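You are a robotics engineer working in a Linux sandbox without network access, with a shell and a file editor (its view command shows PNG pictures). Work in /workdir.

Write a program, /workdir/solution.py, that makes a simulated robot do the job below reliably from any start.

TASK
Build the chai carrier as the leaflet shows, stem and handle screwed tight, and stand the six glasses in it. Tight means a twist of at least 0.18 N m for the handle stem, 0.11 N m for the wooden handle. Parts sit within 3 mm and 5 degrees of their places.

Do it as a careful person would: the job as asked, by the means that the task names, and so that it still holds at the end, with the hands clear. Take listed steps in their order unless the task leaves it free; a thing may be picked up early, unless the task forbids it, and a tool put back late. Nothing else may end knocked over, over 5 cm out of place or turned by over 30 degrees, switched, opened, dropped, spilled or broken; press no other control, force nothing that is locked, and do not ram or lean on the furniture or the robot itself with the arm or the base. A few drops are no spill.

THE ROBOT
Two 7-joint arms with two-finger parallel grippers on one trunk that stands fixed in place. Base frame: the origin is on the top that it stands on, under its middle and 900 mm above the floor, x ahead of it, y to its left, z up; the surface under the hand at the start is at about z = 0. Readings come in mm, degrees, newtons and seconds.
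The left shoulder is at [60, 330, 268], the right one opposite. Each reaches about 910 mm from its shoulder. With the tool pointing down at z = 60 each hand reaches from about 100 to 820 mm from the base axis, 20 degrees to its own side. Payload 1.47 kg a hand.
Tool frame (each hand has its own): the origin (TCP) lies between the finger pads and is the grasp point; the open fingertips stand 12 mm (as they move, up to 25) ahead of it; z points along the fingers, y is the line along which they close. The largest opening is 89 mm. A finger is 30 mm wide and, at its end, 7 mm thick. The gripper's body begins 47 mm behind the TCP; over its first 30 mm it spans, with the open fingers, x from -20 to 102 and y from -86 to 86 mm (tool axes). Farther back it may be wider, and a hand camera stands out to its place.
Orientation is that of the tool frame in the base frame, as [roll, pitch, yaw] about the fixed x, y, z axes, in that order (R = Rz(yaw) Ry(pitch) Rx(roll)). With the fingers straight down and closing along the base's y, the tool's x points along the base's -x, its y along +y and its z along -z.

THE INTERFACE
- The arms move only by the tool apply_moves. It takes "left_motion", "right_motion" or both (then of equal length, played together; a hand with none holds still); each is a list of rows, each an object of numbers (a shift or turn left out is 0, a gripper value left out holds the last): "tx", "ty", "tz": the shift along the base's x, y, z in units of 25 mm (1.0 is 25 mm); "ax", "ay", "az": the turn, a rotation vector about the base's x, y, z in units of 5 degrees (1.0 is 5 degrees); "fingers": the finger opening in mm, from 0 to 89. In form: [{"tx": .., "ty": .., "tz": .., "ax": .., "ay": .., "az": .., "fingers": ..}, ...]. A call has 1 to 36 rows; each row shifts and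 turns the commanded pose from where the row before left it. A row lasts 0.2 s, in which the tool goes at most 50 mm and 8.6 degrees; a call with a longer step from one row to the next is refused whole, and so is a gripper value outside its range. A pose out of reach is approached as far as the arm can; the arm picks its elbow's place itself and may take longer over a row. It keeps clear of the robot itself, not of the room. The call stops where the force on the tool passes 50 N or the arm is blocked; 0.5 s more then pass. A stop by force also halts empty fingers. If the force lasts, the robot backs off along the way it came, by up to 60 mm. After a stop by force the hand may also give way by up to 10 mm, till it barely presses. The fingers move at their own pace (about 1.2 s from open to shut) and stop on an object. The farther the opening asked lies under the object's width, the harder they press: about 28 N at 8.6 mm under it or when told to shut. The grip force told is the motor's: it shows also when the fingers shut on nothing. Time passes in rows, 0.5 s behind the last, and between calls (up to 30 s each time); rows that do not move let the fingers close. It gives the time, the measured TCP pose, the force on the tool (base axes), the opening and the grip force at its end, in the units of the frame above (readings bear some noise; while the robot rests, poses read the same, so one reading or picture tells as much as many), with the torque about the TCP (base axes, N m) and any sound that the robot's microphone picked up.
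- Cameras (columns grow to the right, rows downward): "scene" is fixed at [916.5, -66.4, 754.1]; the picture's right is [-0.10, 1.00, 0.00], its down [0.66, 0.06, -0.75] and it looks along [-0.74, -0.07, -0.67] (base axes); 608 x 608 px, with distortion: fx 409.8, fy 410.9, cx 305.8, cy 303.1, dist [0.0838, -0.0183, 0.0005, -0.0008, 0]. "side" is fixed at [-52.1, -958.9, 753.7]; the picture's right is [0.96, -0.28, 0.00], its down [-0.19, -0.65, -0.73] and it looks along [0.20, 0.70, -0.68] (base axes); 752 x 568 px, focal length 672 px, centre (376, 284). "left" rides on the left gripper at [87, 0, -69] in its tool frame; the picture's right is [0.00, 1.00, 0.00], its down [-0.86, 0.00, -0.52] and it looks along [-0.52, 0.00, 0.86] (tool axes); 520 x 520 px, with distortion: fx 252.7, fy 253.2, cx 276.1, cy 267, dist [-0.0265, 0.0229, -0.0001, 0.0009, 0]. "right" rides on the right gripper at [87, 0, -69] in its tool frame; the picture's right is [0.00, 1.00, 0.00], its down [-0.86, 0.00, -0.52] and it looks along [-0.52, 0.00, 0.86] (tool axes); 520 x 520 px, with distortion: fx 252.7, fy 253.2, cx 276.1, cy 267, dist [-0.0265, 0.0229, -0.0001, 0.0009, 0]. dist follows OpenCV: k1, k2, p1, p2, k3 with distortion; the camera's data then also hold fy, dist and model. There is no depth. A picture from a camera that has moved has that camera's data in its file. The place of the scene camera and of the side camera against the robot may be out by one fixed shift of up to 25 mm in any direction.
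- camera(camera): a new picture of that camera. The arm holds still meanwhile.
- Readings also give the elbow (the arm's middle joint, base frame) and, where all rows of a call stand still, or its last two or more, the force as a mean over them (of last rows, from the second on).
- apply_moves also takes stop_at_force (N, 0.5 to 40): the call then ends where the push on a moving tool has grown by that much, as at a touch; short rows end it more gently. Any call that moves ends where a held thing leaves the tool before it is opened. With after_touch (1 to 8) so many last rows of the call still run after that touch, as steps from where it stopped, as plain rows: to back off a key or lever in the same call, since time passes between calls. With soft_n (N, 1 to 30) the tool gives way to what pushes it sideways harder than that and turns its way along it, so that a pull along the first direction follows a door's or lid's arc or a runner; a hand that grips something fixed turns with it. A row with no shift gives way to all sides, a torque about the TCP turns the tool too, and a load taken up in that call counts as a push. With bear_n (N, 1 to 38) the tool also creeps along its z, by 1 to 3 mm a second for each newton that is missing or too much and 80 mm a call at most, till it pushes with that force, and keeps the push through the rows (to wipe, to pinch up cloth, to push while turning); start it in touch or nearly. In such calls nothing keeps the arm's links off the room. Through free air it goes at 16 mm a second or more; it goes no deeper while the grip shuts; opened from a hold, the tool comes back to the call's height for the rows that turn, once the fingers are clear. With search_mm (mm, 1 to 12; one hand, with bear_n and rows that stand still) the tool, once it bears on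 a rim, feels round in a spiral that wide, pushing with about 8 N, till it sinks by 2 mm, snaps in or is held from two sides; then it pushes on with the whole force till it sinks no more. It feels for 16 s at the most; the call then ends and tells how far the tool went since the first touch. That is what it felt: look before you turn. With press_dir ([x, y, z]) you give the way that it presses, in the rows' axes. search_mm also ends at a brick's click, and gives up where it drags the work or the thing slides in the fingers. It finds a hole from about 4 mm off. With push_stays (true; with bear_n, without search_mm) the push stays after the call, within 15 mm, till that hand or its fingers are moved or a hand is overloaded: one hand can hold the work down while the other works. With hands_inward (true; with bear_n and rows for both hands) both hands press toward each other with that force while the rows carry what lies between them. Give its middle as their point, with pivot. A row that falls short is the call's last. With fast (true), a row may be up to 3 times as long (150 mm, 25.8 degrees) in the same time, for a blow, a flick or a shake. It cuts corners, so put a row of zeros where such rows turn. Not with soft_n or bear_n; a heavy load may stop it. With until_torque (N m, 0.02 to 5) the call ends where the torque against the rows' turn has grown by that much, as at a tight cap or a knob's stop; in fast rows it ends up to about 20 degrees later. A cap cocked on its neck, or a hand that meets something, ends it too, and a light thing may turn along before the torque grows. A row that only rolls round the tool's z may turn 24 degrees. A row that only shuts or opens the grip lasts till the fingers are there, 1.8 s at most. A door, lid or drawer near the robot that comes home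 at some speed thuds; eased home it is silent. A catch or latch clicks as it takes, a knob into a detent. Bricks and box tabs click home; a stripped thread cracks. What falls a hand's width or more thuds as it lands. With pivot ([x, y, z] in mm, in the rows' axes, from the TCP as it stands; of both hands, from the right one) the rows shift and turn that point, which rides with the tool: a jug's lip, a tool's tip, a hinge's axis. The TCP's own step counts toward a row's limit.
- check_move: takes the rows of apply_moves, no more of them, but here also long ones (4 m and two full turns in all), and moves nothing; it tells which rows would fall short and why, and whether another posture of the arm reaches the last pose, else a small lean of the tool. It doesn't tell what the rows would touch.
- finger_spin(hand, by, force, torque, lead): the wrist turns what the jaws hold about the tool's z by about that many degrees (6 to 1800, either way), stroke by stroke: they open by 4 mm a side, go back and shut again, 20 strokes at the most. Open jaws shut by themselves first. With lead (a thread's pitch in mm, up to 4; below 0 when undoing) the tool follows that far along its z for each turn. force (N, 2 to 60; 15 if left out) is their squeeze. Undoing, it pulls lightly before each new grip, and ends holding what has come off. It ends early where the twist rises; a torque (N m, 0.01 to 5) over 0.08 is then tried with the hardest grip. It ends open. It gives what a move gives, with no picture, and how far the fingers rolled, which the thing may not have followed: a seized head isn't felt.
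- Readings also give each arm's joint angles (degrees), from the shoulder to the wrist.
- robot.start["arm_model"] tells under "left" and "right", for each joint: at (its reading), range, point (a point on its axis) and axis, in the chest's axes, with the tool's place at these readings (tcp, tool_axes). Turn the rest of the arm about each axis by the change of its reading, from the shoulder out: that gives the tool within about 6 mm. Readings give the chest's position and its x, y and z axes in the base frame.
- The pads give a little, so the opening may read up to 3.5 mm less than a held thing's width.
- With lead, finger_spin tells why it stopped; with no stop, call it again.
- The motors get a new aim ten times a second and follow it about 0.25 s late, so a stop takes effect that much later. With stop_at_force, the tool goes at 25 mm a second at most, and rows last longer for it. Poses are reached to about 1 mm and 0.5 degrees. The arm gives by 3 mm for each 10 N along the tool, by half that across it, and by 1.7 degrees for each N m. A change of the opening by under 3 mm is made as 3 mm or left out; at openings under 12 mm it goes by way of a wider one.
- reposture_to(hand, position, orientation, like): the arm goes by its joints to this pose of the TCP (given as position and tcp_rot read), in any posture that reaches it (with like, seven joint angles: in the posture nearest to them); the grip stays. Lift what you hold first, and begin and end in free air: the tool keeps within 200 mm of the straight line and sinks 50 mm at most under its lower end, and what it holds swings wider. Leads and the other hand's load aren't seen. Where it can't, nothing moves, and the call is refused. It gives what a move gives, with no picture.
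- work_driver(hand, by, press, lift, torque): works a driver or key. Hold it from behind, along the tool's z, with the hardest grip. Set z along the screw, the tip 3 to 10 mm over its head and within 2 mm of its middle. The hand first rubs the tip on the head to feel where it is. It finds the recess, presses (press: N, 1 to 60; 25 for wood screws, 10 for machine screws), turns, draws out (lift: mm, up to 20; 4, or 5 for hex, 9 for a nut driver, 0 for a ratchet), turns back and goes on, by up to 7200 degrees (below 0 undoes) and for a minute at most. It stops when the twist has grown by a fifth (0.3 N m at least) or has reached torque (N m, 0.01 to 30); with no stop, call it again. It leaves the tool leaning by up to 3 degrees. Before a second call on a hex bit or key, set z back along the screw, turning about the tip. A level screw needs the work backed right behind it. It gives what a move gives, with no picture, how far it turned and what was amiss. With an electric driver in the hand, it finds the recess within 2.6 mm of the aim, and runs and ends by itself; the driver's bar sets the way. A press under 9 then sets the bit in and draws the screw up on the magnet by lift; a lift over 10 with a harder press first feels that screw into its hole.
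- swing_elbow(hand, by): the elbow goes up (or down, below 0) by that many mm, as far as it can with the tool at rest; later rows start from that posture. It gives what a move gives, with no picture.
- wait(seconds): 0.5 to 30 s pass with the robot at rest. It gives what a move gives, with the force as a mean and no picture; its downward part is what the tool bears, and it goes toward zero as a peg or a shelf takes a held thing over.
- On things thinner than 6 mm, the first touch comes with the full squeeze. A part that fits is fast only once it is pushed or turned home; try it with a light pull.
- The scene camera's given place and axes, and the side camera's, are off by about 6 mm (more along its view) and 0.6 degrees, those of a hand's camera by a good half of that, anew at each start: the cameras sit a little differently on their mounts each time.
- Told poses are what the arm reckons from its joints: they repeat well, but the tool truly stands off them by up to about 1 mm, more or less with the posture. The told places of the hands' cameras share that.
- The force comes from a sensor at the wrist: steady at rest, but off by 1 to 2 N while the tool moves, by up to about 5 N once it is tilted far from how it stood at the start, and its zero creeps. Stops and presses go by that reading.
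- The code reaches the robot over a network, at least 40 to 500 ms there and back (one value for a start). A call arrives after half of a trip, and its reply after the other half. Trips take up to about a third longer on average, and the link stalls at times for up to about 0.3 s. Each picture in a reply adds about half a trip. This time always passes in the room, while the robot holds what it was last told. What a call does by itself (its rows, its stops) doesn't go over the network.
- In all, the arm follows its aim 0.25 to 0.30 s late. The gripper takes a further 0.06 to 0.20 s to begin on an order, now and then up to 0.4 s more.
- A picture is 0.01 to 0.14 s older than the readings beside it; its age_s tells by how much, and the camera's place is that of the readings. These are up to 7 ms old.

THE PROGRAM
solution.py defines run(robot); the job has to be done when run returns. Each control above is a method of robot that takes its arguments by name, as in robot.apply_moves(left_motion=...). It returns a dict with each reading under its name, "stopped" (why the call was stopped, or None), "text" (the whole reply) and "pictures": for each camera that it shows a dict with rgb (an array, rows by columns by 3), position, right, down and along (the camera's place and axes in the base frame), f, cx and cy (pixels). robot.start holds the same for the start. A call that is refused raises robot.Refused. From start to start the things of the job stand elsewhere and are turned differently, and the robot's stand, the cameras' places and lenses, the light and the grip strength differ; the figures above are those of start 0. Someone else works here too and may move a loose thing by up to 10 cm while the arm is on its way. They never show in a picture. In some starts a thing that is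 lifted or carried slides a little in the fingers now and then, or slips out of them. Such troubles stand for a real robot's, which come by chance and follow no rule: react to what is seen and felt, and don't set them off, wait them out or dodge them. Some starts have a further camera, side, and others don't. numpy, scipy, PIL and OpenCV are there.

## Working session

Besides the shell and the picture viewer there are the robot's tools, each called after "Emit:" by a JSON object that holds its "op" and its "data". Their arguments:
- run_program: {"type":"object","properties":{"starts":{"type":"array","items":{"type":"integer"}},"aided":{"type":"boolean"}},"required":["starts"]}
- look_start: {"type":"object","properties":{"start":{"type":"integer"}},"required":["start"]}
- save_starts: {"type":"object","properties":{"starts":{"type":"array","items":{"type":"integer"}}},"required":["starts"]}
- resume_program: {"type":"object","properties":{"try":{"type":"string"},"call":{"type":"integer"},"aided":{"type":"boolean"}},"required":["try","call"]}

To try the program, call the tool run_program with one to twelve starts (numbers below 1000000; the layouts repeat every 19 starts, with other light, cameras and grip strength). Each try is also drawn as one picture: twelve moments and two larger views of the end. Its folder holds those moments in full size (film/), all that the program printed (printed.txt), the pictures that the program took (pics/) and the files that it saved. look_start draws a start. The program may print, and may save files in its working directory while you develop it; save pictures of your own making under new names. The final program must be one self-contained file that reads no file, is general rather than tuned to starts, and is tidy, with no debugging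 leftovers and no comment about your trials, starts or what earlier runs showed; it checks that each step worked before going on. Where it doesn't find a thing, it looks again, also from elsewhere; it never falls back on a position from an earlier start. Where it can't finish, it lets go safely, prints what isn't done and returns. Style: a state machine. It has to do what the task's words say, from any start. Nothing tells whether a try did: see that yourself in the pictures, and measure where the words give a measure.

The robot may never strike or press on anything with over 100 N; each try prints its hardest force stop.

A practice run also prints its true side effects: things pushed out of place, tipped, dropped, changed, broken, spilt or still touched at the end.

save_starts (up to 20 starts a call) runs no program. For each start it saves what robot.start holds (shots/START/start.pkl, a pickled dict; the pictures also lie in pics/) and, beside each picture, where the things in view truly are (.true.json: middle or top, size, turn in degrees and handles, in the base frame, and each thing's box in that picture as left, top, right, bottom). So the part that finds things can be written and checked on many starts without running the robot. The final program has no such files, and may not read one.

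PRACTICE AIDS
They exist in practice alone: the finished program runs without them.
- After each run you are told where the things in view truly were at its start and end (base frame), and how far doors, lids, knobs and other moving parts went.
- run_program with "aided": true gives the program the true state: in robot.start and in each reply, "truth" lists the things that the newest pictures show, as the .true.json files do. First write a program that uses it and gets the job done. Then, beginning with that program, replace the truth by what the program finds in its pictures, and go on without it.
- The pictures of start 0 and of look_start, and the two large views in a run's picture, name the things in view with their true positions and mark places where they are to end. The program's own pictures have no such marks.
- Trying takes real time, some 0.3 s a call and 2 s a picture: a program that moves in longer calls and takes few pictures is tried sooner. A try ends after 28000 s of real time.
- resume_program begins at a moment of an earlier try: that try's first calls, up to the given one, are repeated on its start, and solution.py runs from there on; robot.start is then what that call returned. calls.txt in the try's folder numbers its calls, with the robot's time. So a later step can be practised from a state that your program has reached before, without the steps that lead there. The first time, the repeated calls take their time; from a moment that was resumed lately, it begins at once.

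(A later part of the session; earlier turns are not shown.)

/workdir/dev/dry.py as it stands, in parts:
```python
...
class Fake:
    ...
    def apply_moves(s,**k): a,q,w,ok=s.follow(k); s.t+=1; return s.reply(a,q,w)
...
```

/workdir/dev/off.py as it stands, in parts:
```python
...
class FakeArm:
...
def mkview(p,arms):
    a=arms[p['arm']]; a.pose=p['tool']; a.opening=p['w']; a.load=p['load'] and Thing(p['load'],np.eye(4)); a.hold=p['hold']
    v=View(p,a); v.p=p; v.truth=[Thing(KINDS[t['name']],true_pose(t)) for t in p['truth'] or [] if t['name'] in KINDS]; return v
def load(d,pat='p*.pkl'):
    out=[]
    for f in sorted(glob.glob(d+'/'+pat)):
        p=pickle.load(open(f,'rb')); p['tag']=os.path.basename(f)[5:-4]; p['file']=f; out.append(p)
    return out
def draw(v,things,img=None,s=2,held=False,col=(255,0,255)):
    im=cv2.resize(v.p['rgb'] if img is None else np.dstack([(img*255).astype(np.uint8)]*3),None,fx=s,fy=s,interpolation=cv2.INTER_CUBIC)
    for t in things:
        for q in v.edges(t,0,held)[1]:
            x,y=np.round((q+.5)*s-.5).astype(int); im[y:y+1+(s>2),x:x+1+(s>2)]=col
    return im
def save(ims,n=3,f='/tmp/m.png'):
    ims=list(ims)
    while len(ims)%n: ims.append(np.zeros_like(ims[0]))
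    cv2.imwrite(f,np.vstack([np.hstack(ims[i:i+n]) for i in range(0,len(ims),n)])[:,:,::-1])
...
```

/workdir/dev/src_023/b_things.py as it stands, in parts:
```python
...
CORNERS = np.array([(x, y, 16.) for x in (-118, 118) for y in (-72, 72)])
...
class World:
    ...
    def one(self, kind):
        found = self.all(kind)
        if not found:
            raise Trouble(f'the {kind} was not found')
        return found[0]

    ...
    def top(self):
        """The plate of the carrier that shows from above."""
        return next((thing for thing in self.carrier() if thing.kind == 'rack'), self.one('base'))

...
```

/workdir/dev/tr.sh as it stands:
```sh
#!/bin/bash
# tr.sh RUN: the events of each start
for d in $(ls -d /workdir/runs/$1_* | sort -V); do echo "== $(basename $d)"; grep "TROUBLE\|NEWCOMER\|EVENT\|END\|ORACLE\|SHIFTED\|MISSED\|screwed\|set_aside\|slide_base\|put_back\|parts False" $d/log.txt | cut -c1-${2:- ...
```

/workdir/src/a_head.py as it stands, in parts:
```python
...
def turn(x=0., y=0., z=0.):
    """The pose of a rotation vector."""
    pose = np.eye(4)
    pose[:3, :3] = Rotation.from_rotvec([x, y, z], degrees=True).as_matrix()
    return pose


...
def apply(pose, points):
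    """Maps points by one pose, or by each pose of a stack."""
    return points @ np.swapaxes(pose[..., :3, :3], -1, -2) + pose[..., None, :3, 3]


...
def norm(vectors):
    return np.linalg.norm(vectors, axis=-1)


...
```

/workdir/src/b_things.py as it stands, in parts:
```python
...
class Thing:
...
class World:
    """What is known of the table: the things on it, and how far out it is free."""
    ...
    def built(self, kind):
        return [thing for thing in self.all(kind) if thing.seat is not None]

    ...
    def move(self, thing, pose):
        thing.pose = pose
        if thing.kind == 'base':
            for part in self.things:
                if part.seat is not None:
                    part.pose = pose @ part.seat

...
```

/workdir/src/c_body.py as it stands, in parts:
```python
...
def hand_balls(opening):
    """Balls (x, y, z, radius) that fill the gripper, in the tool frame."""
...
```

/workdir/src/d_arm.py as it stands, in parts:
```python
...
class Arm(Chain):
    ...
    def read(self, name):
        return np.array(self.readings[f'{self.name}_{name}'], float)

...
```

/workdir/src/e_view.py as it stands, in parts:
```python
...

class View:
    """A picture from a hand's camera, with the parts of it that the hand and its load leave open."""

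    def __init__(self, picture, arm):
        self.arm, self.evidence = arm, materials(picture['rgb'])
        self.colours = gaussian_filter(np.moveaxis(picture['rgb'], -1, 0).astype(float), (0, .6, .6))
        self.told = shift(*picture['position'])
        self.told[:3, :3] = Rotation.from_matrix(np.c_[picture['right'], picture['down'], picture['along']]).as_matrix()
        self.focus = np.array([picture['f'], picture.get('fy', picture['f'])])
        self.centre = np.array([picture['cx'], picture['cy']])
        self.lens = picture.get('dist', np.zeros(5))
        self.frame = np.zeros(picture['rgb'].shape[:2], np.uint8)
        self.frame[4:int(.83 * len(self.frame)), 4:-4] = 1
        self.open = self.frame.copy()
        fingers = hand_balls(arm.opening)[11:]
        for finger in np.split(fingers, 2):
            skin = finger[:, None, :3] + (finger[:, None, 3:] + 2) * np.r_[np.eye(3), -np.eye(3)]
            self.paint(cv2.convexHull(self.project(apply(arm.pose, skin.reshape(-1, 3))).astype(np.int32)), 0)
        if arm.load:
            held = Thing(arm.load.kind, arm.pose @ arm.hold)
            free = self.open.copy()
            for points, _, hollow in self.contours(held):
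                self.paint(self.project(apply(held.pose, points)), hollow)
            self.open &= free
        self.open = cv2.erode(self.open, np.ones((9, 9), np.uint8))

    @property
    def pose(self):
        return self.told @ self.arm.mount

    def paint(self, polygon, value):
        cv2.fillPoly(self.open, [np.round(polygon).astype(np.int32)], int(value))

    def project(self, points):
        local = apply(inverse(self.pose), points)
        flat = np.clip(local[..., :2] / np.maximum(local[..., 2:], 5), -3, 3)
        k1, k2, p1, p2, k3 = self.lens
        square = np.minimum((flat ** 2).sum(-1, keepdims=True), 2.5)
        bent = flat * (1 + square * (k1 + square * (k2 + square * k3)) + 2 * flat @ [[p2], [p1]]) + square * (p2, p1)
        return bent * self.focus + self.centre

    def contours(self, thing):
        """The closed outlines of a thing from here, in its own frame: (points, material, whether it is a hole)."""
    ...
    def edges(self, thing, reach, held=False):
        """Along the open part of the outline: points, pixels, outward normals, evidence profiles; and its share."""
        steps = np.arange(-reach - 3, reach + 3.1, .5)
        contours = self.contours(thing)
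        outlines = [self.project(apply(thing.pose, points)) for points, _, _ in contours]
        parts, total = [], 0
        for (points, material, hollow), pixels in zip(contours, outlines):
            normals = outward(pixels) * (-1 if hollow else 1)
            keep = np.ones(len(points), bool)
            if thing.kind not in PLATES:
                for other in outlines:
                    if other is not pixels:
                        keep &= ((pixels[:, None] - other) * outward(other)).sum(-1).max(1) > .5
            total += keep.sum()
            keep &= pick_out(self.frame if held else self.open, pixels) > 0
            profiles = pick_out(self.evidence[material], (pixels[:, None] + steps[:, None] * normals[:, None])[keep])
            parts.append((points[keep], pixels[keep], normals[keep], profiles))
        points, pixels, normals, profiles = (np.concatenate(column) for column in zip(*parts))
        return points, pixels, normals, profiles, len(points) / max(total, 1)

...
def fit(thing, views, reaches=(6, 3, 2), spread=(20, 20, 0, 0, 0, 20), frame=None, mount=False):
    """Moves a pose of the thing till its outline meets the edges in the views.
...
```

```bash
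cd /workdir; export OMP_NUM_THREADS=1 OPENBLAS_NUM_THREADS=1; cat > dev/v14.py <<'E'
# confirm pictures: how the just seated part fits
exec(open('/workdir/dev/off.py').read())
arms={n:FakeArm(n) for n in('left','right')}
R={}
for d in sorted(glob.glob('/workdir/runs/'+sys.argv[1]+'*')):
    last=None
    for p in load(d):
        if p['tag']=='carry': last=p['load']
        if p['tag']!='confirm': continue
        arms[p['arm']].mount=p['mount']; v=mkview(p,arms); w=World()
        for k,pose,seat in p['world']:
            t=Thing(k,pose); t.seat=seat; w.things.append(t)
        part=min(w.built(last),key=lambda t:norm((t.pose-p['tool'])[:2,3]))
        sg=fit(w.top(),[v],(7,4,2,2)); w.move(w.one('base'),sg.pose)
        if last=='rack':
            f=fit(part,[v],spread=(5,5,8,3,3,2)); dd=apply(f.pose,CORNERS*(1,1,0))-apply(part.pose,CORNERS*(1,1,0))
            print(p['file'][14:],'%.2f %.2f %.2f'%(sg.score,f.score,f.seen),dd[:,2],abs(dd[:,:2]).max().round(1))
        th=Thing('brim' if last=='glass' else last,part.pose); f=fit(th,[v],(3,2,2),(2,2,0,0,0,0))
        R.setdefault(last,[]).append((f.score,f.seen,norm((f.pose-th.pose)[:3,3])))
for k in R: print(k,len(R[k]),np.percentile(R[k],[0,5,50,100],axis=0).T.round(2).tolist())
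E
time python dev/v14.py 023
```

```text
023_start1/p028_confirm.pkl 0.54 0.52 0.96 [ 0.2 -0.6  1.2  0.4] 0.3
023_start10/p027_confirm.pkl 0.56 0.53 0.73 [ 0.4 -1.6  1.6 -0.4] 0.5
023_start11/p026_confirm.pkl 0.60 0.64 0.78 [-0.2 -0.7  1.2  0.7] 0.7
023_start3/p027_confirm.pkl 0.55 0.53 0.73 [ 0.1 -0.2  0.9  0.5] 0.1
023_start4/p026_confirm.pkl 0.60 0.59 0.73 [0.8 0.5 1.  0.7] 0.4
023_start5/p027_confirm.pkl 0.61 0.58 0.74 [ 0.1 -0.   0.3  0.2] 0.0
023_start6/p026_confirm.pkl 0.62 0.58 0.73 [ 0.1  0.2 -0.3 -0.2] 0.1
023_start7/p026_confirm.pkl 0.57 0.60 0.76 [-0.2 -0.5  0.6  0.3] 0.5
023_start8/p026_confirm.pkl 0.62 0.62 0.79 [-0.   0.2  0.2  0.4] 0.1
023_start9/p035_confirm.pkl 0.58 0.58 0.87 [ 0.  -0.1  0.2  0.2] 0.1
pillar 47 [[0.31, 0.33, 0.4, 0.57], [1.0, 1.0, 1.0, 1.0], [0.11, 0.3, 0.8, 1.47]]
rack 10 [[0.51, 0.51, 0.58, 0.63], [0.73, 0.73, 0.75, 0.96], [0.02, 0.03, 0.11, 0.31]]
glass 46 [[0.37, 0.44, 0.64, 1.01], [1.0, 1.0, 1.0, 1.0], [0.09, 0.33, 1.09, 2.3]]
real	0m7.567s
user	0m7.381s
sys	0m0.176s
```

```bash
cd /workdir; export OMP_NUM_THREADS=1 OPENBLAS_NUM_THREADS=1; cat > dev/v15.py <<'E'
# in-hand fit of the rack
exec(open('/workdir/dev/off.py').read())
arms={n:FakeArm(n) for n in('left','right')}; ims=[]
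for f in sorted(glob.glob('/workdir/runs/02[2-9]*/p*.pkl')):
    if not('carry' in f or 'insert' in f): continue
    p=pickle.load(open(f,'rb')); a=arms[p['arm']]; a.mount=p['mount']
    if p['load']!='rack': continue
    v=mkview(p,arms); th=Thing('rack',p['tool']@p['hold']); t=[t for t in p['truth'] or [] if t['name']=='glass rack']
    out=[]
    for tilt in(0,-12,12):
        s=fit(Thing('rack',a.pose@turn(y=tilt)@a.hold),[v],(12,6,2,2),(5,2,5,1,8,2),a.pose)
        out.append(s)
    s=max(out,key=lambda s:s.score); r=Thing('rack',s.pose)
    print(f[14:],p['hold'][:3,3],[round(o.score,2) for o in out],'fit',r.middle-th.middle,'tilt %.1f'%np.degrees(np.arccos(min(1,s.pose[2,2]))),'true',t and (t[0]['centre']-th.middle,t[0]['tilt']))
    if len(sys.argv)>1 and any(k in f for k in sys.argv[1:]): ims.append(draw(v,[r],held=True,s=1))
if ims: save(ims,3)
E
time python dev/v15.py 023_start0 023_start1/ 023_start4 023_start5
```

```text
023_start0/p025_carry.pkl [-0.3  0.  13.8] [np.float64(0.3), np.float64(0.18), np.float64(0.13)] fit [ 0.  -1.3  0.4] tilt 1.0 true (array([-0.4,  0.4,  0.1]), 0)
023_start0/p026_insert.pkl [-1.6  0.  13.4] [np.float64(0.32), np.float64(0.22), np.float64(0.09)] fit [0.  0.2 0.3] tilt 0.6 true (array([-0.5,  2. , -1. ]), 1)
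023_start0/p027_insert.pkl [-1.3  0.  13. ] [np.float64(0.32), np.float64(0.17), np.float64(0.11)] fit [-0.2 -0.2 -0.1] tilt 0.5 true (array([-0.7,  1.1, -0.4]), 1)
023_start0/p028_insert.pkl [-1.5 -0.2 13.1] [np.float64(0.31), np.float64(0.2), np.float64(0.11)] fit [ 0.2 -0.2 -0.6] tilt 0.0 true (array([-0. ,  1.1, -1.7]), 1)
023_start1/p026_carry.pkl [ 44.1 -39.   13.1] [np.float64(0.14), np.float64(0.18), np.float64(0.07)] fit [  2.6  -2.6 -11.9] tilt 10.6 true (array([  1.5,  -1.3, -13.6]), 13)
023_start1/p027_carry.pkl [ 42.9 -37.5  26.8] [np.float64(0.07), np.float64(0.09), np.float64(0.08)] fit [-1.3 -4.8 -7.1] tilt 11.4 true (array([-0.6,  0.4,  0.4]), 13)
023_start10/p025_carry.pkl [-78.3   0.   13.7] [np.float64(0.27), np.float64(0.28), np.float64(0.08)] fit [ 1.6  0.9 -0.1] tilt 0.6 true (array([ 1. ,  0.9, -0.4]), 0)
023_start10/p026_insert.pkl [-78.3   0.   13.7] [np.float64(0.32), np.float64(0.31), np.float64(0.14)] fit [ 2.2  0.7 -0.5] tilt 0.1 true (array([ 0.7,  0.8, -0.7]), 1)
023_start11/p025_carry.pkl [-0.3  0.  14.2] [np.float64(0.29), np.float64(0.18), np.float64(0.06)] fit [-0.4  1.7  0.2] tilt 0.2 true (array([0.6, 0.8, 0.2]), 0)
023_start3/p026_carry.pkl [-77.9   0.   13.8] [np.float64(0.3), np.float64(0.3), np.float64(0.14)] fit [-0.1 -0.3  0.3] tilt 0.6 true (array([0.3, 0.3, 0.4]), 0)
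023_start4/p025_carry.pkl [-77.7   0.   13.4] [np.float64(0.27), np.float64(0.22), np.float64(0.12)] fit [ 1.  -0.4 -0.6] tilt 0.7 true (array([ 1.5, -0.4, -0.8]), 0)
023_start5/p026_carry.pkl [-78.1   0.   13.8] [np.float64(0.29), np.float64(0.29), np.float64(0.15)] fit [0.5 0.6 0.5] tilt 0.2 true (array([-0. ,  0.6, -0.5]), 0)
023_start6/p025_carry.pkl [-78.1   0.   13.4] [np.float64(0.28), np.float64(0.28), np.float64(0.11)] fit [ 0.1 -0.4 -0.4] tilt 0.5 true (array([ 0.7,  0.6, -0.3]), 0)
023_start7/p025_carry.pkl [-0.2  0.  14.3] [np.float64(0.29), np.float64(0.17), np.float64(0.1)] fit [ 0.  -0.6  0.7] tilt 0.8 true (array([0.7, 0.6, 0.2]), 0)
023_start8/p025_carry.pkl [-0.1  0.  13.6] [np.float64(0.31), np.float64(0.17), np.float64(0.14)] fit [-0.4  1.5  0.1] tilt 0.9 true (array([-0.3,  0.6, -0.6]), 0)
023_start9/p033_carry.pkl [-0.2  0.  13.4] [np.float64(0.26), np.float64(0.16), np.float64(0.12)] fit [ 1.4  0.2 -0.3] tilt 0.5 true (array([-0.1,  0.3, -0.3]), 0)
023_start9/p034_insert.pkl [-0.2  0.  13.4] [np.float64(0.33), np.float64(0.25), np.float64(0.1)] fit [ 0.8  0.3 -5.2] tilt 0.5 true (array([-0.2,  0.3, -5.6]), 0)
real	0m2.445s
user	0m2.288s
sys	0m0.096s
```

View /tmp/m.png

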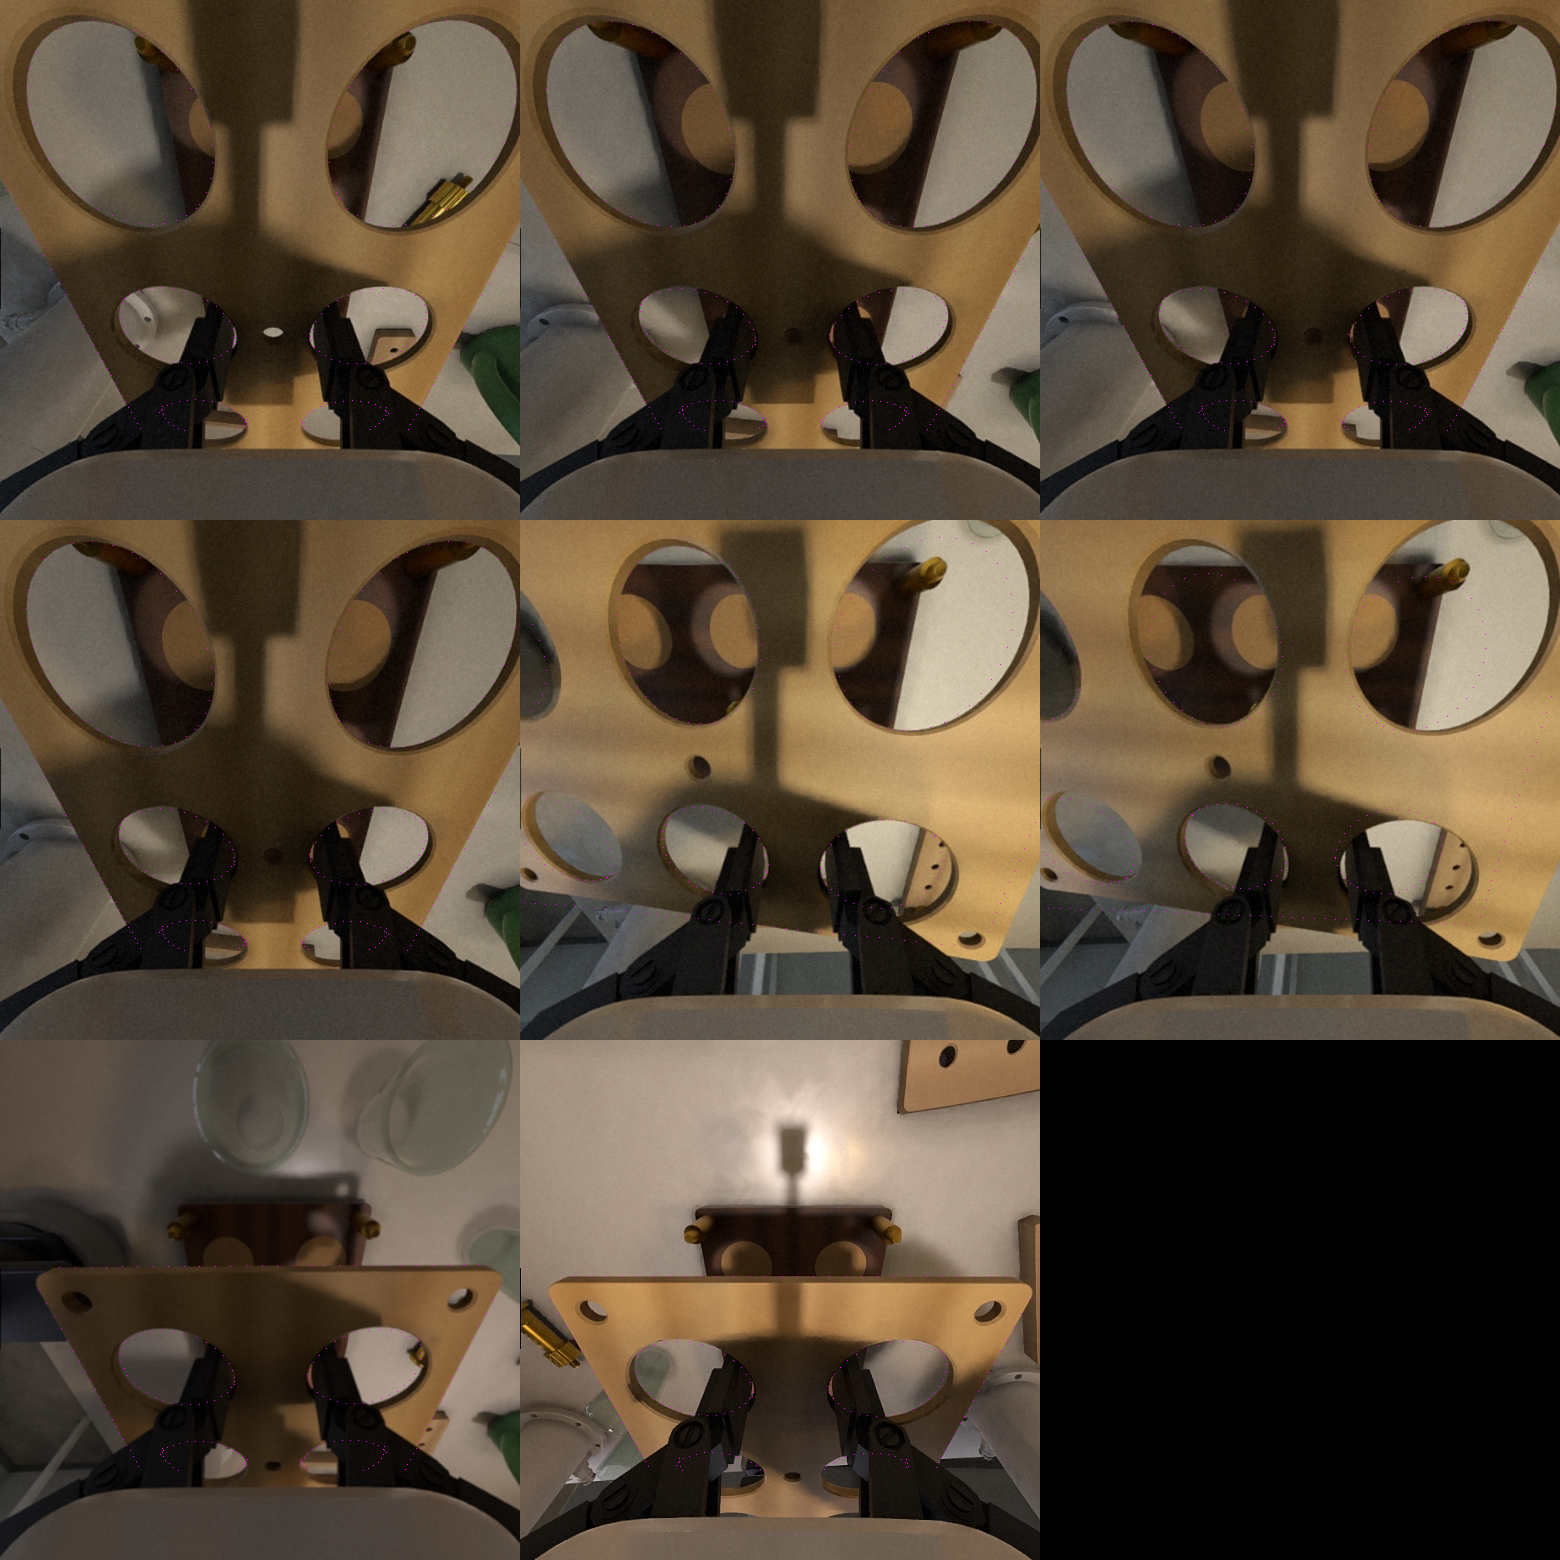

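```bash
cd /workdir; export OMP_NUM_THREADS=1 OPENBLAS_NUM_THREADS=1; python - <<'E'
p='src/e_view.py'; s=open(p).read()
a=s.index("        self.frame = np.zeros("); b=s.index("    @property\n    def pose(self):\n        return self.told")
s=s[:a]+'''        self.past_hand = np.zeros(picture['rgb'].shape[:2], np.uint8)
        self.past_hand[4:int(.83 * len(self.past_hand)), 4:-4] = 1
        for finger in np.split(hand_balls(arm.opening)[11:], 2):
            skin = finger[:, None, :3] + (finger[:, None, 3:] + 2) * np.r_[np.eye(3), -np.eye(3)]
            pixels = self.project(apply(arm.pose, skin.reshape(-1, 3)))
            paint(self.past_hand, cv2.convexHull(pixels.astype(np.float32)), 0)
        past_load = np.ones_like(self.past_hand)
        if arm.load:
            held = Thing(arm.load.kind, arm.pose @ arm.hold)
            for points, _, hollow in self.contours(held):
                paint(past_load, self.project(apply(held.pose, points)), hollow)
        self.open = cv2.erode(self.past_hand & past_load, np.ones((9, 9), np.uint8))

'''+s[b:]
s=s.replace('''    def paint(self, polygon, value):
        cv2.fillPoly(self.open, [np.round(polygon).astype(np.int32)], int(value))

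''','')
s=s.replace('''class View:''','''def paint(mask, polygon, value):
    cv2.fillPoly(mask, [np.round(polygon).astype(np.int32)], int(value))


class View:''')
s=s.replace("self.frame if held else self.open","self.past_hand if held else self.open")
open(p,'w').write(s)
E
sed -i 's/\[round(o.score,2) for o in out\]/np.round([o.score for o in out],2).tolist()/' dev/v15.py; python dev/v15.py
```

```text
023_start0/p025_carry.pkl [-0.3  0.  13.8] [0.37, 0.2, 0.15] fit [ 0.  -1.5  0.4] tilt 1.3 true (array([-0.4,  0.4,  0.1]), 0)
023_start0/p026_insert.pkl [-1.6  0.  13.4] [0.43, 0.25, 0.31] fit [-0.   0.2  0.2] tilt 0.7 true (array([-0.5,  2. , -1. ]), 1)
023_start0/p027_insert.pkl [-1.3  0.  13. ] [0.42, 0.23, 0.41] fit [ 0.1 -0.3 -0.2] tilt 0.3 true (array([-0.7,  1.1, -0.4]), 1)
023_start0/p028_insert.pkl [-1.5 -0.2 13.1] [0.41, 0.24, 0.28] fit [ 0.4 -0.3 -0.7] tilt 0.3 true (array([-0. ,  1.1, -1.7]), 1)
023_start1/p026_carry.pkl [ 44.1 -39.   13.1] [0.14, 0.18, 0.09] fit [  3.   -2.5 -11.2] tilt 10.3 true (array([  1.5,  -1.3, -13.6]), 13)
023_start1/p027_carry.pkl [ 42.9 -37.5  26.8] [0.09, 0.1, 0.13] fit [-0.7  1.4  5. ] tilt 7.2 true (array([-0.6,  0.4,  0.4]), 13)
023_start10/p025_carry.pkl [-78.3   0.   13.7] [0.38, 0.38, 0.16] fit [ 1.6  0.9 -0.3] tilt 0.6 true (array([ 1. ,  0.9, -0.4]), 0)
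023_start10/p026_insert.pkl [-78.3   0.   13.7] [0.43, 0.42, 0.21] fit [ 2.   0.6 -0.2] tilt 0.3 true (array([ 0.7,  0.8, -0.7]), 1)
023_start11/p025_carry.pkl [-0.3  0.  14.2] [0.37, 0.25, 0.34] fit [-0.7  1.6  0.4] tilt 0.8 true (array([0.6, 0.8, 0.2]), 0)
023_start3/p026_carry.pkl [-77.9   0.   13.8] [0.4, 0.4, 0.4] fit [-0.3 -0.2  0.1] tilt 0.4 true (array([0.3, 0.3, 0.4]), 0)
023_start4/p025_carry.pkl [-77.7   0.   13.4] [0.38, 0.36, 0.2] fit [ 0.8 -0.3 -0.7] tilt 0.6 true (array([ 1.5, -0.4, -0.8]), 0)
023_start5/p026_carry.pkl [-78.1   0.   13.8] [0.46, 0.45, 0.45] fit [0.5 0.  0.1] tilt 0.5 true (array([-0. ,  0.6, -0.5]), 0)
023_start6/p025_carry.pkl [-78.1   0.   13.4] [0.38, 0.39, 0.26] fit [ 0.1 -0.4 -0.3] tilt 0.5 true (array([ 0.7,  0.6, -0.3]), 0)
023_start7/p025_carry.pkl [-0.2  0.  14.3] [0.4, 0.22, 0.14] fit [ 0.1 -0.7  0.6] tilt 0.9 true (array([0.7, 0.6, 0.2]), 0)
023_start8/p025_carry.pkl [-0.1  0.  13.6] [0.4, 0.22, 0.2] fit [-0.3  1.4  0.1] tilt 1.0 true (array([-0.3,  0.6, -0.6]), 0)
023_start9/p033_carry.pkl [-0.2  0.  13.4] [0.34, 0.17, 0.28] fit [ 1.3  0.  -0.4] tilt 0.8 true (array([-0.1,  0.3, -0.3]), 0)
023_start9/p034_insert.pkl [-0.2  0.  13.4] [0.44, 0.34, 0.44] fit [ 0.8  0.3 -5.4] tilt 0.6 true (array([-0.2,  0.3, -5.6]), 0)
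```

```bash
cd /workdir; awk '$1>196 && $1<234' runs/023_start0/moves.txt | cut -c1-135 | sed 's/apply_moves right//'; echo; for s in 3 4 5 7 8; do grep -A12 "fit_rack" runs/023_start$s/log.txt | grep inserted; done
```

```text
 196.4  4 {} [ 201.9 -317.9  179.8] w 27.7 F [ 0.1 -0.1 -1.2] T [-0.04, 0.1, -0.01] q [  8.8 -38.    0.8 157.2  -2.5  
 197.8 reposture_to left 0 {} [ 71.  652.5 348.2] w 88.8 F [-0.2 -0.1  0.4] T [0.02, -0.01, -0.01] q [-85.  -30.1  -2.3 125.1  -1.   85
 199.9 reposture_to right 0 {} [ 235.3 -527.8  169.4] w 27.7 F [ 0.4 -0.1  0. ] T [0.02, 0.07, 0.01] q [-46.  -39.3  -2.2 160.6  -1.9  
 202.9  6 {} [ 234.6 -527.7   75.9] w 59.7 F [ 0.4 -0.4 -0.2] T [0.07, 0.08, 0.01] q [-46.  -24.7  -3.2 169.1  -2.2  3
 205.5  9 {'stop_at_force': 7} [ 234.8 -528.3   33.8] w 59.7 F [ 0.5 -0.5  0. ] T [0.08, 0.08, 0.0] q [-45.7 -13.6  -3
 207.0  1 {} [ 234.8 -528.4   33.9] w 41.9 F [ 0.5 -0.9  0.2] T [0.08, 0.1, -0.01] q [-45.7 -13.6  -3.5 170.5  -2.   2
 208.5  4 {} [ 234.3 -527.6   53.3] w 41.6 F [ 0.5 -0.5 -1.2] T [0.07, 0.07, 0.02] q [-45.9 -19.3  -3.4 170.2  -2.2  2
 210.0  4 {} [ 234.2 -527.9  169.6] w 41.6 F [ 0.8 -0.4 -1.3] T [0.06, 0.11, 0.0] q [-45.9 -39.6  -2.8 160.7  -2.   58
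 211.0 reposture_to left 0 {} [ 71.  652.5 348.2] w 88.8 F [-0.2 -0.1  0.1] T [0.02, -0.02, 0.0] q [-85.  -30.1  -2.3 125.1  -1.   85. 
 213.1 reposture_to right 0 {} [ 312.9 -367.9  169.7] w 41.6 F [ 0.4 -0.5 -1.3] T [0.08, 0.06, 0.01] q [ -7.4 -41.6  -1.4 161.8  -0.7  
 215.1 reposture_to right 0 {} [ 272.4 -200.1  169.7] w 41.6 F [ 0.5 -0.5 -1.1] T [0.08, 0.09, 0.01] q [ 30.6 -43.7   0.7 163.    0.8  
 217.0  3 {} [ 272.2 -198.7  117.6] w 41.6 F [ 0.3 -0.4 -1. ] T [0.05, 0.06, 0.03] q [ 30.7 -36.1   1.6 167.9   0.5  4
 218.7  5 {'stop_at_force': 3} [ 272.8 -199.    95.6] w 41.6 F [ 0.5 -0.5 -1.2] T [0.08, 0.07, 0.01] q [ 30.6 -32.    
 220.6  6 {} [ 273.1 -199.    88. ] w 41.6 F [ 0.4 -0.4 -1.2] T [0.06, 0.07, 0.01] q [ 30.6 -30.6   1.3 170.4   0.8  4
 221.8  2 {} [ 273.1 -199.    87.9] w 41.6 F [ 0.4 -0.4 -1.1] T [0.05, 0.07, 0.01] q [ 30.6 -30.5   1.3 170.4   0.8  4
 222.8  1 {'stop_at_force': 3} [ 273.5 -198.9   87.1] w 41.6 F [ 0.4 -0.6 -1.3] T [0.05, 0.07, 0.01] q [ 30.6 -30.3   
 224.4  4 {} [ 272.6 -198.3  113.3] w 41.6 F [ 0.4 -0.5 -1.2] T [0.07, 0.07, 0.0] q [ 30.8 -35.4   1.3 168.3   0.8  47
 225.8  2 {} [ 272.6 -199.1  105.4] w 41.6 F [ 0.4 -0.4 -1.2] T [0.06, 0.07, 0.01] q [ 30.6 -34.4   1.9 169.3   0.4  4
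 227.6  5 {'stop_at_force': 3} [ 272.6 -198.9   89.6] w 41.6 F [ 0.3 -0.5 -1.3] T [0.07, 0.06, 0.01] q [ 30.6 -31.3   
 229.1  4 {} [ 272.7 -198.6  116.4] w 41.6 F [ 0.4 -0.5 -1.6] T [0.09, 0.07, 0.0] q [ 30.7 -36.3   1.8 168.2   0.4  48
 230.6  2 {} [ 273.1 -198.6  106. ] w 41.6 F [ 0.4 -0.5 -1.3] T [0.07, 0.06, 0.01] q [ 30.8 -33.8   1.5 168.7   0.4  4
 232.3  5 {'stop_at_force': 3} [ 273.  -198.7   90.8] w 41.6 F [ 0.5 -0.7 -1.3] T [0.1, 0.08, 0.0] q [ 30.7 -30.8   1.
 233.9  4 {} [ 273.3 -198.4  116.8] w 41.6 F [ 0.4 -0.6 -1.2] T [0.1, 0.06, 0.02] q [ 30.8 -35.6   1.4 167.7   0.3  48

 200.0   inserted off [0. 0.] F [ 0.3 -0.2 -0.9] T [0.12, 0.04, 0.0]
 203.8   inserted off [0. 0.] F [ 0.6  0.  -0.8] T [0.06, 0.04, 0.03]
 206.5   inserted off [0. 0.] F [-0.2  0.3 -1.1] T [0.05, -0.02, 0.01]
 209.9   inserted off [0. 0.] F [-0.1 -0.1 -0.8] T [0.1, 0.01, 0.02]
 212.7   inserted off [0. 0.] F [ 0.1  0.  -0.6] T [-0.01, -0.06, 0.0]
 216.5   inserted off [0. 0.] F [ 0.   0.2 -0.5] T [-0.05, -0.06, 0.01]
 204.5   inserted off [0. 0.] F [-0.1 -0.3 -0.7] T [0.03, -0.02, -0.01]
 208.1   inserted off [0. 0.] F [ 0.1  0.2 -0.5] T [-0.03, -0.02, 0.03]
 244.2   inserted off [0. 0.] F [ 0.4  0.6 -1.3] T [-0.09, 0.07, -0.01]
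 248.7   inserted off [0. 0.] F [ 0.4  0.5 -1.4] T [-0.06, 0.06, 0.0]
```

```bash
cd /workdir; grep -h "screwed handle" runs/02*/log.txt; grep -c "ORACLE no newcomer\|NEWCOMER" runs/023*/log.txt | tr '\n' ' '; dev/tr.sh 023 130 | sed -n '/023_start6/,$p' | grep -v "ORACLE\|inspect"; awk '$1>585' runs/023_start7/moves.txt | cut -c1-120 | sed 's/apply_moves //' | tail -42
```

```text
 779.1   screwed handle turned 1614 yaw 180 -> 6 T [-0.05, -0.07, 0.12] z 174.5
 661.4   screwed handle turned 1433 yaw 0 -> 7 T [0.0, -0.02, 0.14] z 169.9
 747.4   screwed handle turned 1434 yaw 0 -> 6 T [-0.06, -0.05, 0.16] z 172.3
runs/023_start0/log.txt:0 runs/023_start1/log.txt:0 runs/023_start10/log.txt:0 runs/023_start11/log.txt:0 runs/023_start2/log.txt:0 runs/023_start3/log.txt:0 runs/023_start4/log.txt:0 runs/023_start5/log.txt:0 runs/023_start6/log.txt:0 runs/023_start7/log.txt:0 runs/023_start8/log.txt:0 runs/023_start9/log.txt:0 == 023_start6
 221.1 set_aside stem[425. 322.  13.]
 252.4 set_aside stem[425. 322.  13.]
 283.8 set_aside stem[410. 210.  13.]
 310.3 set_aside stem[410. 210.  13.]
 438.6   screwed stem turned 1447 yaw 30 -> 23 T [-0.07, -0.16, 0.29] z 145.3
 607.0 set_aside handle[ 427. -453.   32.]
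 607.0 TROUBLE in set_aside : no grip moves the handle
 779.1   screwed handle turned 1614 yaw 180 -> 6 T [-0.05, -0.07, 0.12] z 174.5
 787.9 END troubles 1 real 1303 cpu 33
   refusals: 0
== 023_start7
 212.5 set_aside stem[  21. -157.   13.]
 252.7 set_aside stem[260. 195.  13.]
 385.7   screwed stem turned 1608 yaw 105 -> -63 T [0.02, 0.03, 0.26] z 145.9
 661.4   screwed handle turned 1433 yaw 0 -> 7 T [0.0, -0.02, 0.14] z 169.9
 669.6 END troubles 0 real 1147 cpu 31
   refusals: 0
== 023_start8
 254.2 set_aside stem[206. 192.  13.]
 292.2 set_aside stem[200. 135.  13.]
 425.8   screwed stem turned 1448 yaw 135 -> 127 T [-0.03, 0.0, 0.25] z 132.8
 747.4   screwed handle turned 1434 yaw 0 -> 6 T [-0.06, -0.05, 0.16] z 172.3
 758.5 END troubles 0 real 1223 cpu 26
   refusals: 0
== 023_start9
  67.3 slide_base [ 294.2 -250.6    0. ]
 135.5   EVENT apply_moves stopped in row 4 (right hand): the held thing left the tool; the commanded pose is now the measured one
 135.5 TROUBLE in fit_pillar : stopped in row 4 (right hand): the held thing left the tool; the commanded pose is now the measured
 313.5 set_aside stem[ 214. -114.   13.]
 354.7 set_aside stem[260. 180.  13.]
 474.7   screwed stem turned 1449 yaw 90 -> 81 T [0.1, 0.06, 0.32] z 132.6
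 594.5 set_aside glass[131. 160.  42.]
 650.2 TROUBLE in grasp : the right hand cannot get there
 736.2   EVENT apply_moves stopped in row 5 (right hand): the held thing left the tool; the commanded pose is now the measured one
 736.2 TROUBLE in stand_glass : stopped in row 5 (right hand): the held thing left the tool; the commanded pose is now the measure
 736.2 END troubles 3 real 1045 cpu 39
   refusals: 5
== 023_start10
 213.7 set_aside stem[173. 213.  13.]
 366.9   screwed stem turned 1466 yaw 75 -> 49 T [-0.1, -0.03, 0.26] z 138.0
 373.9 TROUBLE in grasp : the robot refuses every way for the right arm
 377.9 TROUBLE in survey : the robot refuses every way for the right arm
 381.6 TROUBLE in survey : the robot refuses every way for the right arm
 385.4 TROUBLE in survey : the robot refuses every way for the right arm
 389.1 TROUBLE in survey : the robot refuses every way for the right arm
 391.4 END troubles 5 real 617 cpu 19
   refusals: 26
== 023_start11
 210.0 set_aside stem[122. 128.  13.]
 212.5 TROUBLE in grasp : the right hand cannot get there
 257.0 set_aside stem[122. 128.  13.]
 268.6 TROUBLE in grasp : the left hand cannot get there
 306.3 set_aside stem[122. 128.  13.]
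 317.7 TROUBLE in grasp : the left hand cannot get there
 357.4 set_aside stem[122. 128.  13.]
 365.9 TROUBLE in grasp : the left hand cannot get there
 405.1 set_aside stem[122. 128.  13.]
 413.2 TROUBLE in grasp : the left hand cannot get there
 416.9 END troubles 5 real 506 cpu 44
   refusals: 2
 588.2 right 15 {} [ 300.9 -206.4  175.4] w 44.0 F [-0.1 -0.1  0. ] T [0.01, -0.01, -0.01] q [ 57.5 -42.8 -2
 590.1 right 1 {} [ 301.8 -207.1  175.5] w 24.0 F [ 2.8 -2.1  0.1] T [-0.01, -0.03, -0.02] q [ 57.3 -42.8 -2
 592.5 right 9 {'until_torque': 0.10008} [ 302.1 -206.3  174.9] w 24.0 F [4.  1.  0.1] T [0.06, -0.06, 0.01]
 597.0 right 15 {} [ 301.3 -206.4  174.3] w 44.0 F [ 0.1 -0.4  0.2] T [0.05, 0.03, -0.01] q [ 59.9 -44.  -31
 598.5 right 1 {} [ 301.7 -206.9  174.6] w 24.0 F [ 2.1 -1.6  0.2] T [-0.02, -0.02, -0.01] q [ 59.8 -44.  -3
 601.0 right 9 {'until_torque': 0.10008} [ 301.9 -206.5  174.1] w 24.0 F [ 3.1 -1.5  0. ] T [-0.02, 0.0, 0.0
 605.0 right 15 {} [ 301.4 -206.   174.3] w 44.0 F [-0.1 -0.1  0. ] T [0.01, -0.01, -0.02] q [ 62.  -44.4 -3
 606.5 right 1 {} [ 301.9 -206.5  174.1] w 24.0 F [ 2.  -1.6  0.1] T [-0.03, -0.04, -0.02] q [ 61.9 -44.4 -3
 609.0 right 9 {'until_torque': 0.10008} [ 301.7 -206.8  173.6] w 24.0 F [ 2.2 -3.4  1.5] T [-0.09, -0.15, 0
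 613.5 right 15 {} [ 301.8 -206.2  172.6] w 44.0 F [ 0.1 -0.3  0.3] T [0.04, 0.02, -0.02] q [ 66.5 -46.2 -36
 614.9 right 1 {} [ 302.3 -205.1  172.8] w 24.0 F [ 0.4 -0.1  0.1] T [0.01, 0.01, -0.02] q [ 66.6 -46.  -36.
 617.4 right 9 {'until_torque': 0.10008} [ 301.5 -208.   172.1] w 24.0 F [-0.2 -7.7  2.4] T [-0.18, 0.03, 0.
 621.9 right 15 {} [ 302.4 -203.4  171.5] w 44.0 F [ 0.  -0.4 -0.1] T [0.04, 0.01, -0.02] q [ 69.5 -46.5 -39
 623.3 right 1 {} [ 302.7 -203.5  171.7] w 24.0 F [ 1.2 -0.7 -0.1] T [0.02, -0.03, -0.01] q [ 69.4 -46.5 -39
 625.8 right 9 {'until_torque': 0.10008} [ 300.6 -206.4  171.2] w 24.0 F [ -6.3 -11.3   5.8] T [-0.11, 0.19,
 630.3 right 15 {} [ 304.3 -203.6  171.1] w 44.0 F [0.  0.4 0.2] T [-0.07, 0.01, -0.02] q [ 71.8 -47.  -41.2
 631.8 right 1 {} [ 301.6 -202.9  170. ] w 24.0 F [-7.2  1.6  1.1] T [0.07, 0.07, -0.03] q [ 72.  -46.9 -40.
 637.3 right 24 {'until_torque': 0.10008} [ 301.2 -204.8  169.7] w 24.0 F [-6.2 -5.7  0.3] T [-0.03, 0.16, 0
 641.7 right 15 {} [ 305.  -205.1  170.9] w 44.0 F [-0.1  0.3  0.1] T [-0.06, 0.0, -0.03] q [ 73.5 -48.7 -43
 643.2 right 1 {} [ 302.1 -203.4  170. ] w 24.0 F [-9.   3.3  0.8] T [0.04, 0.11, -0.04] q [ 73.8 -48.6 -43.
 649.2 right 24 {'until_torque': 0.10008} [ 301.8 -204.8  169.6] w 24.0 F [-7.6  1.6  0. ] T [-0.06, 0.21, 0
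 653.7 right 15 {} [ 305.2 -205.5  171.3] w 44.0 F [-0.1 -0.2  0.2] T [0.02, 0.0, -0.02] q [ 75.9 -50.3 -45.
 655.1 right 1 {} [ 302.1 -204.9  170.7] w 24.0 F [-7.8  2.1  1.4] T [-0.01, 0.07, -0.02] q [ 75.9 -50.4 -44
 660.2 right 24 {'until_torque': 0.10008} [ 302.8 -204.5  170. ] w 24.0 F [-0.7  0.7  0.2] T [0.01, 0.02, -0
 661.4 right 3 {} [ 302.8 -204.4  169.9] w 24.0 F [ 0.1 -0.4  0.4] T [0.0, -0.02, 0.14] q [ 41.8 -38.3 -14.5
 663.3 right 4 {} [ 303.1 -204.3  194. ] w 44.0 F [ 0.   0.  -0.1] T [-0.01, 0.01, -0.03] q [ 41.6 -40.2 -13
 664.4 right 2 {} [ 302.6 -204.5  230.3] w 44.0 F [-0.3 -0.1  0.1] T [0.01, -0.03, -0.03] q [ 41.3 -42.  -11
 666.5 reposture_to right 0 {} [ 316.1 -487.1  291.5] w 44.0 F [ 0.  -0.1  0.2] T [0.0, 0.02, -0.04] q [-23.7 -35.9  -5.
 668.7 reposture_to right 0 {} [  70.8 -653.1  348.6] w 44.0 F [-0.1 -0.3  0. ] T [0.03, 0.0, -0.02] q [-85.  -30.2  -2.
 669.6 reposture_to left 0 {} [ 71.2 652.  348.9] w 88.8 F [-0.2 -0.3  0.3] T [0.06, -0.04, -0.01] q [-84.7 -30.1  -2.4 
```

```bash
cd /workdir; cat > solution.py <<'E'
import numpy as np
def run(robot):
    def go(rows,**k):
        r=robot.apply_moves(left_motion=rows,**k); return r
    for opts in ({},{'stop_at_force':5},{'until_torque':.3}):
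        out=[]
        for i in range(7):
            for sgn in (1,-1):
                r=go([{'tx':.13*sgn,'ty':.07*sgn,'az':sgn*.7}]*2,**opts)
            out.append(r['left_position'])
        print(opts,out); print(r['text'].split('\n')[0][:300])
    # under load: fingers shut, pressed on the table
    go([{'fingers':0}]+[{'tx':-.3,'ty':.45,'tz':-1}]*12)
    r=go([{'tz':-.2}]*20,stop_at_force=3); print(r['text'][:200],r['left_position'],r['left_wrist_force'])
    for opts in ({'stop_at_force':5},{'until_torque':.3}):
        r=go([{'tz':-.08}]*2); print('pressed',r['left_position'],r['left_wrist_force'])
        for i in range(2):
            r=go([{'tx':.004,'az':.05}],**opts); print(opts,r['stopped'],r['left_position'],r['left_wrist_force'])
            r=go([{}]); print('  plain',r['left_position'],r['left_wrist_force'])
        r=go([{'tz':.08}]*2); print('back',r['left_position'],r['left_wrist_force'])
    go([{'tz':1}]*6)
E
```

```text
(no output)
```

Emit:
{"op": "run_program", "data": {"starts": [0], "aided": true}}

```text
start 0: the program ran to its end; ended at 67 s after 57 calls; force stops 0; side effects: none; picture: runs/025_start0/film.png
truly, at the start (base frame, mm): carrier base middle [274.0, -200.0, 39.0], turned -90.0 degrees; glass rack middle [235.0, -527.0, 23.0], turned -101.0 degrees; brass pillar middle [429.0, -380.0, 36.0], turned 90.0 degrees; brass pillar middle [429.0, -420.0, 36.0], turned 90.0 degrees; brass pillar middle [429.0, -460.0, 36.0], turned 90.0 degrees; brass pillar middle [429.0, -500.0, 36.0], turned 90.0 degrees; chai glass middle [25.0, -160.0, 43.0], turned -34.0 degrees; chai glass middle [417.0, -12.0, 43.0], turned 159.0 degrees; chai glass middle [178.0, -12.0, 43.0], turned -57.0 degrees;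 chai glass middle [397.0, 263.0, 43.0], turned 88.0 degrees; chai glass middle [278.0, 202.0, 43.0], turned 43.0 degrees; chai glass middle [322.0, 101.0, 43.0], turned -10.0 degrees; handle stem middle [420.0, -199.0, 13.0], turned 58.0 degrees; wooden handle middle [429.0, -552.0, 32.0], turned 0.0 degrees; parts board middle [429.0, -470.0, 12.0], turned -90.0 degrees; leaflet middle [591.0, -21.0, 133.0], turned -91.0 degrees
truly, at the end (base frame, mm): carrier base middle [274.0, -200.0, 39.0], turned -90.0 degrees; glass rack middle [235.0, -527.0, 23.0], turned -101.0 degrees; brass pillar middle [429.0, -380.0, 36.0], turned 90.0 degrees; brass pillar middle [429.0, -420.0, 36.0], turned 90.0 degrees; brass pillar middle [429.0, -460.0, 36.0], turned 90.0 degrees; brass pillar middle [429.0, -500.0, 36.0], turned 90.0 degrees; chai glass middle [25.0, -160.0, 43.0], turned -34.0 degrees; chai glass middle [417.0, -12.0, 43.0], turned 159.0 degrees; chai glass middle [178.0, -12.0, 43.0], turned -57.0 degrees; chai glass middle [397.0, 263.0, 43.0], turned 88.0 degrees; chai glass middle [278.0, 202.0, 43.0], turned 43.0 degrees; chai glass middle [322.0, 100.0, 43.0], turned -10.0 degrees; handle stem middle [420.0, -199.0, 13.0], turned 58.0 degrees; wooden handle middle [429.0, -552.0, 32.0], turned 0.0 degrees; leaflet middle [591.0, -21.0, 133.0], turned -91.0 degrees; parts board middle [429.0, -470.0, 12.0], turned -90.0 degrees
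{} [[462.6, -19.7, 351.9], [461.9, -20.1, 351.5], [461.9, -20.3, 351.7], [462.6, -19.9, 351.6], [462.3, -20.6, 351.5], [462.4, -20.2, 352.4], [462.9, -20.0, 352.0]]
clock: 15.7
{'stop_at_force': 5} [[462.2, -20.1, 351.7], [462.0, -20.2, 351.8], [462.2, -19.8, 351.4], [461.9, -19.8, 351.3], [462.0, -19.7, 351.8], [462.2, -19.6, 351.6], [462.3, -19.8, 351.8]]
clock: 31.4
{'until_torque': 0.3} [[461.9, -20.0, 351.6], [462.7, -19.4, 351.4], [462.5, -20.1, 352.0], [462.5, -20.0, 351.7], [462.2, -20.0, 351.4], [462.5, -20.2, 351.9], [462.0, -19.8, 351.9]]
clock: 47.2
clock: 53.4
left_position: [372.7, 113.3, 38.9]
left_tcp_rot: [-179.9, 0.0, -180.0]
left_wrist_force: [0.0, 0.5, 0.9]
left_torque: [-0.03, 0.04, -0.01]
left_gripper_width: 0.0
left_finger_force: 23.0
 [372.7, 113.3, 38.9] [0.0, 0.5, 0.9]
pressed [373.5, 113.9, 38.5] [0.5, 0.5, 8.2]
{'stop_at_force': 5} None [374.0, 113.8, 38.5] [0.4, 0.6, 8.7]
  plain [374.4, 113.6, 38.4] [0.4, 0.8, 8.7]
{'stop_at_force': 5} None [373.9, 113.8, 38.3] [0.1, 1.8, 8.9]
  plain [373.9, 113.8, 38.3] [0.1, 1.6, 8.9]
back [372.4, 114.2, 38.5] [0.1, 0.0, 1.0]
pressed [374.3, 113.4, 38.3] [0.0, 1.6, 8.5]
{'until_torque': 0.3} None [374.1, 113.4, 38.3] [-0.1, 1.5, 8.5]
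  plain [374.1, 113.4, 38.3] [0.1, 1.5, 8.4]
{'until_torque': 0.3} None [373.9, 113.5, 38.4] [0.2, 1.6, 8.8]
  plain [373.9, 113.5, 38.4] [0.1, 1.6, 8.9]
back [372.8, 114.2, 38.6] [0.5, 0.7, 1.5]
```

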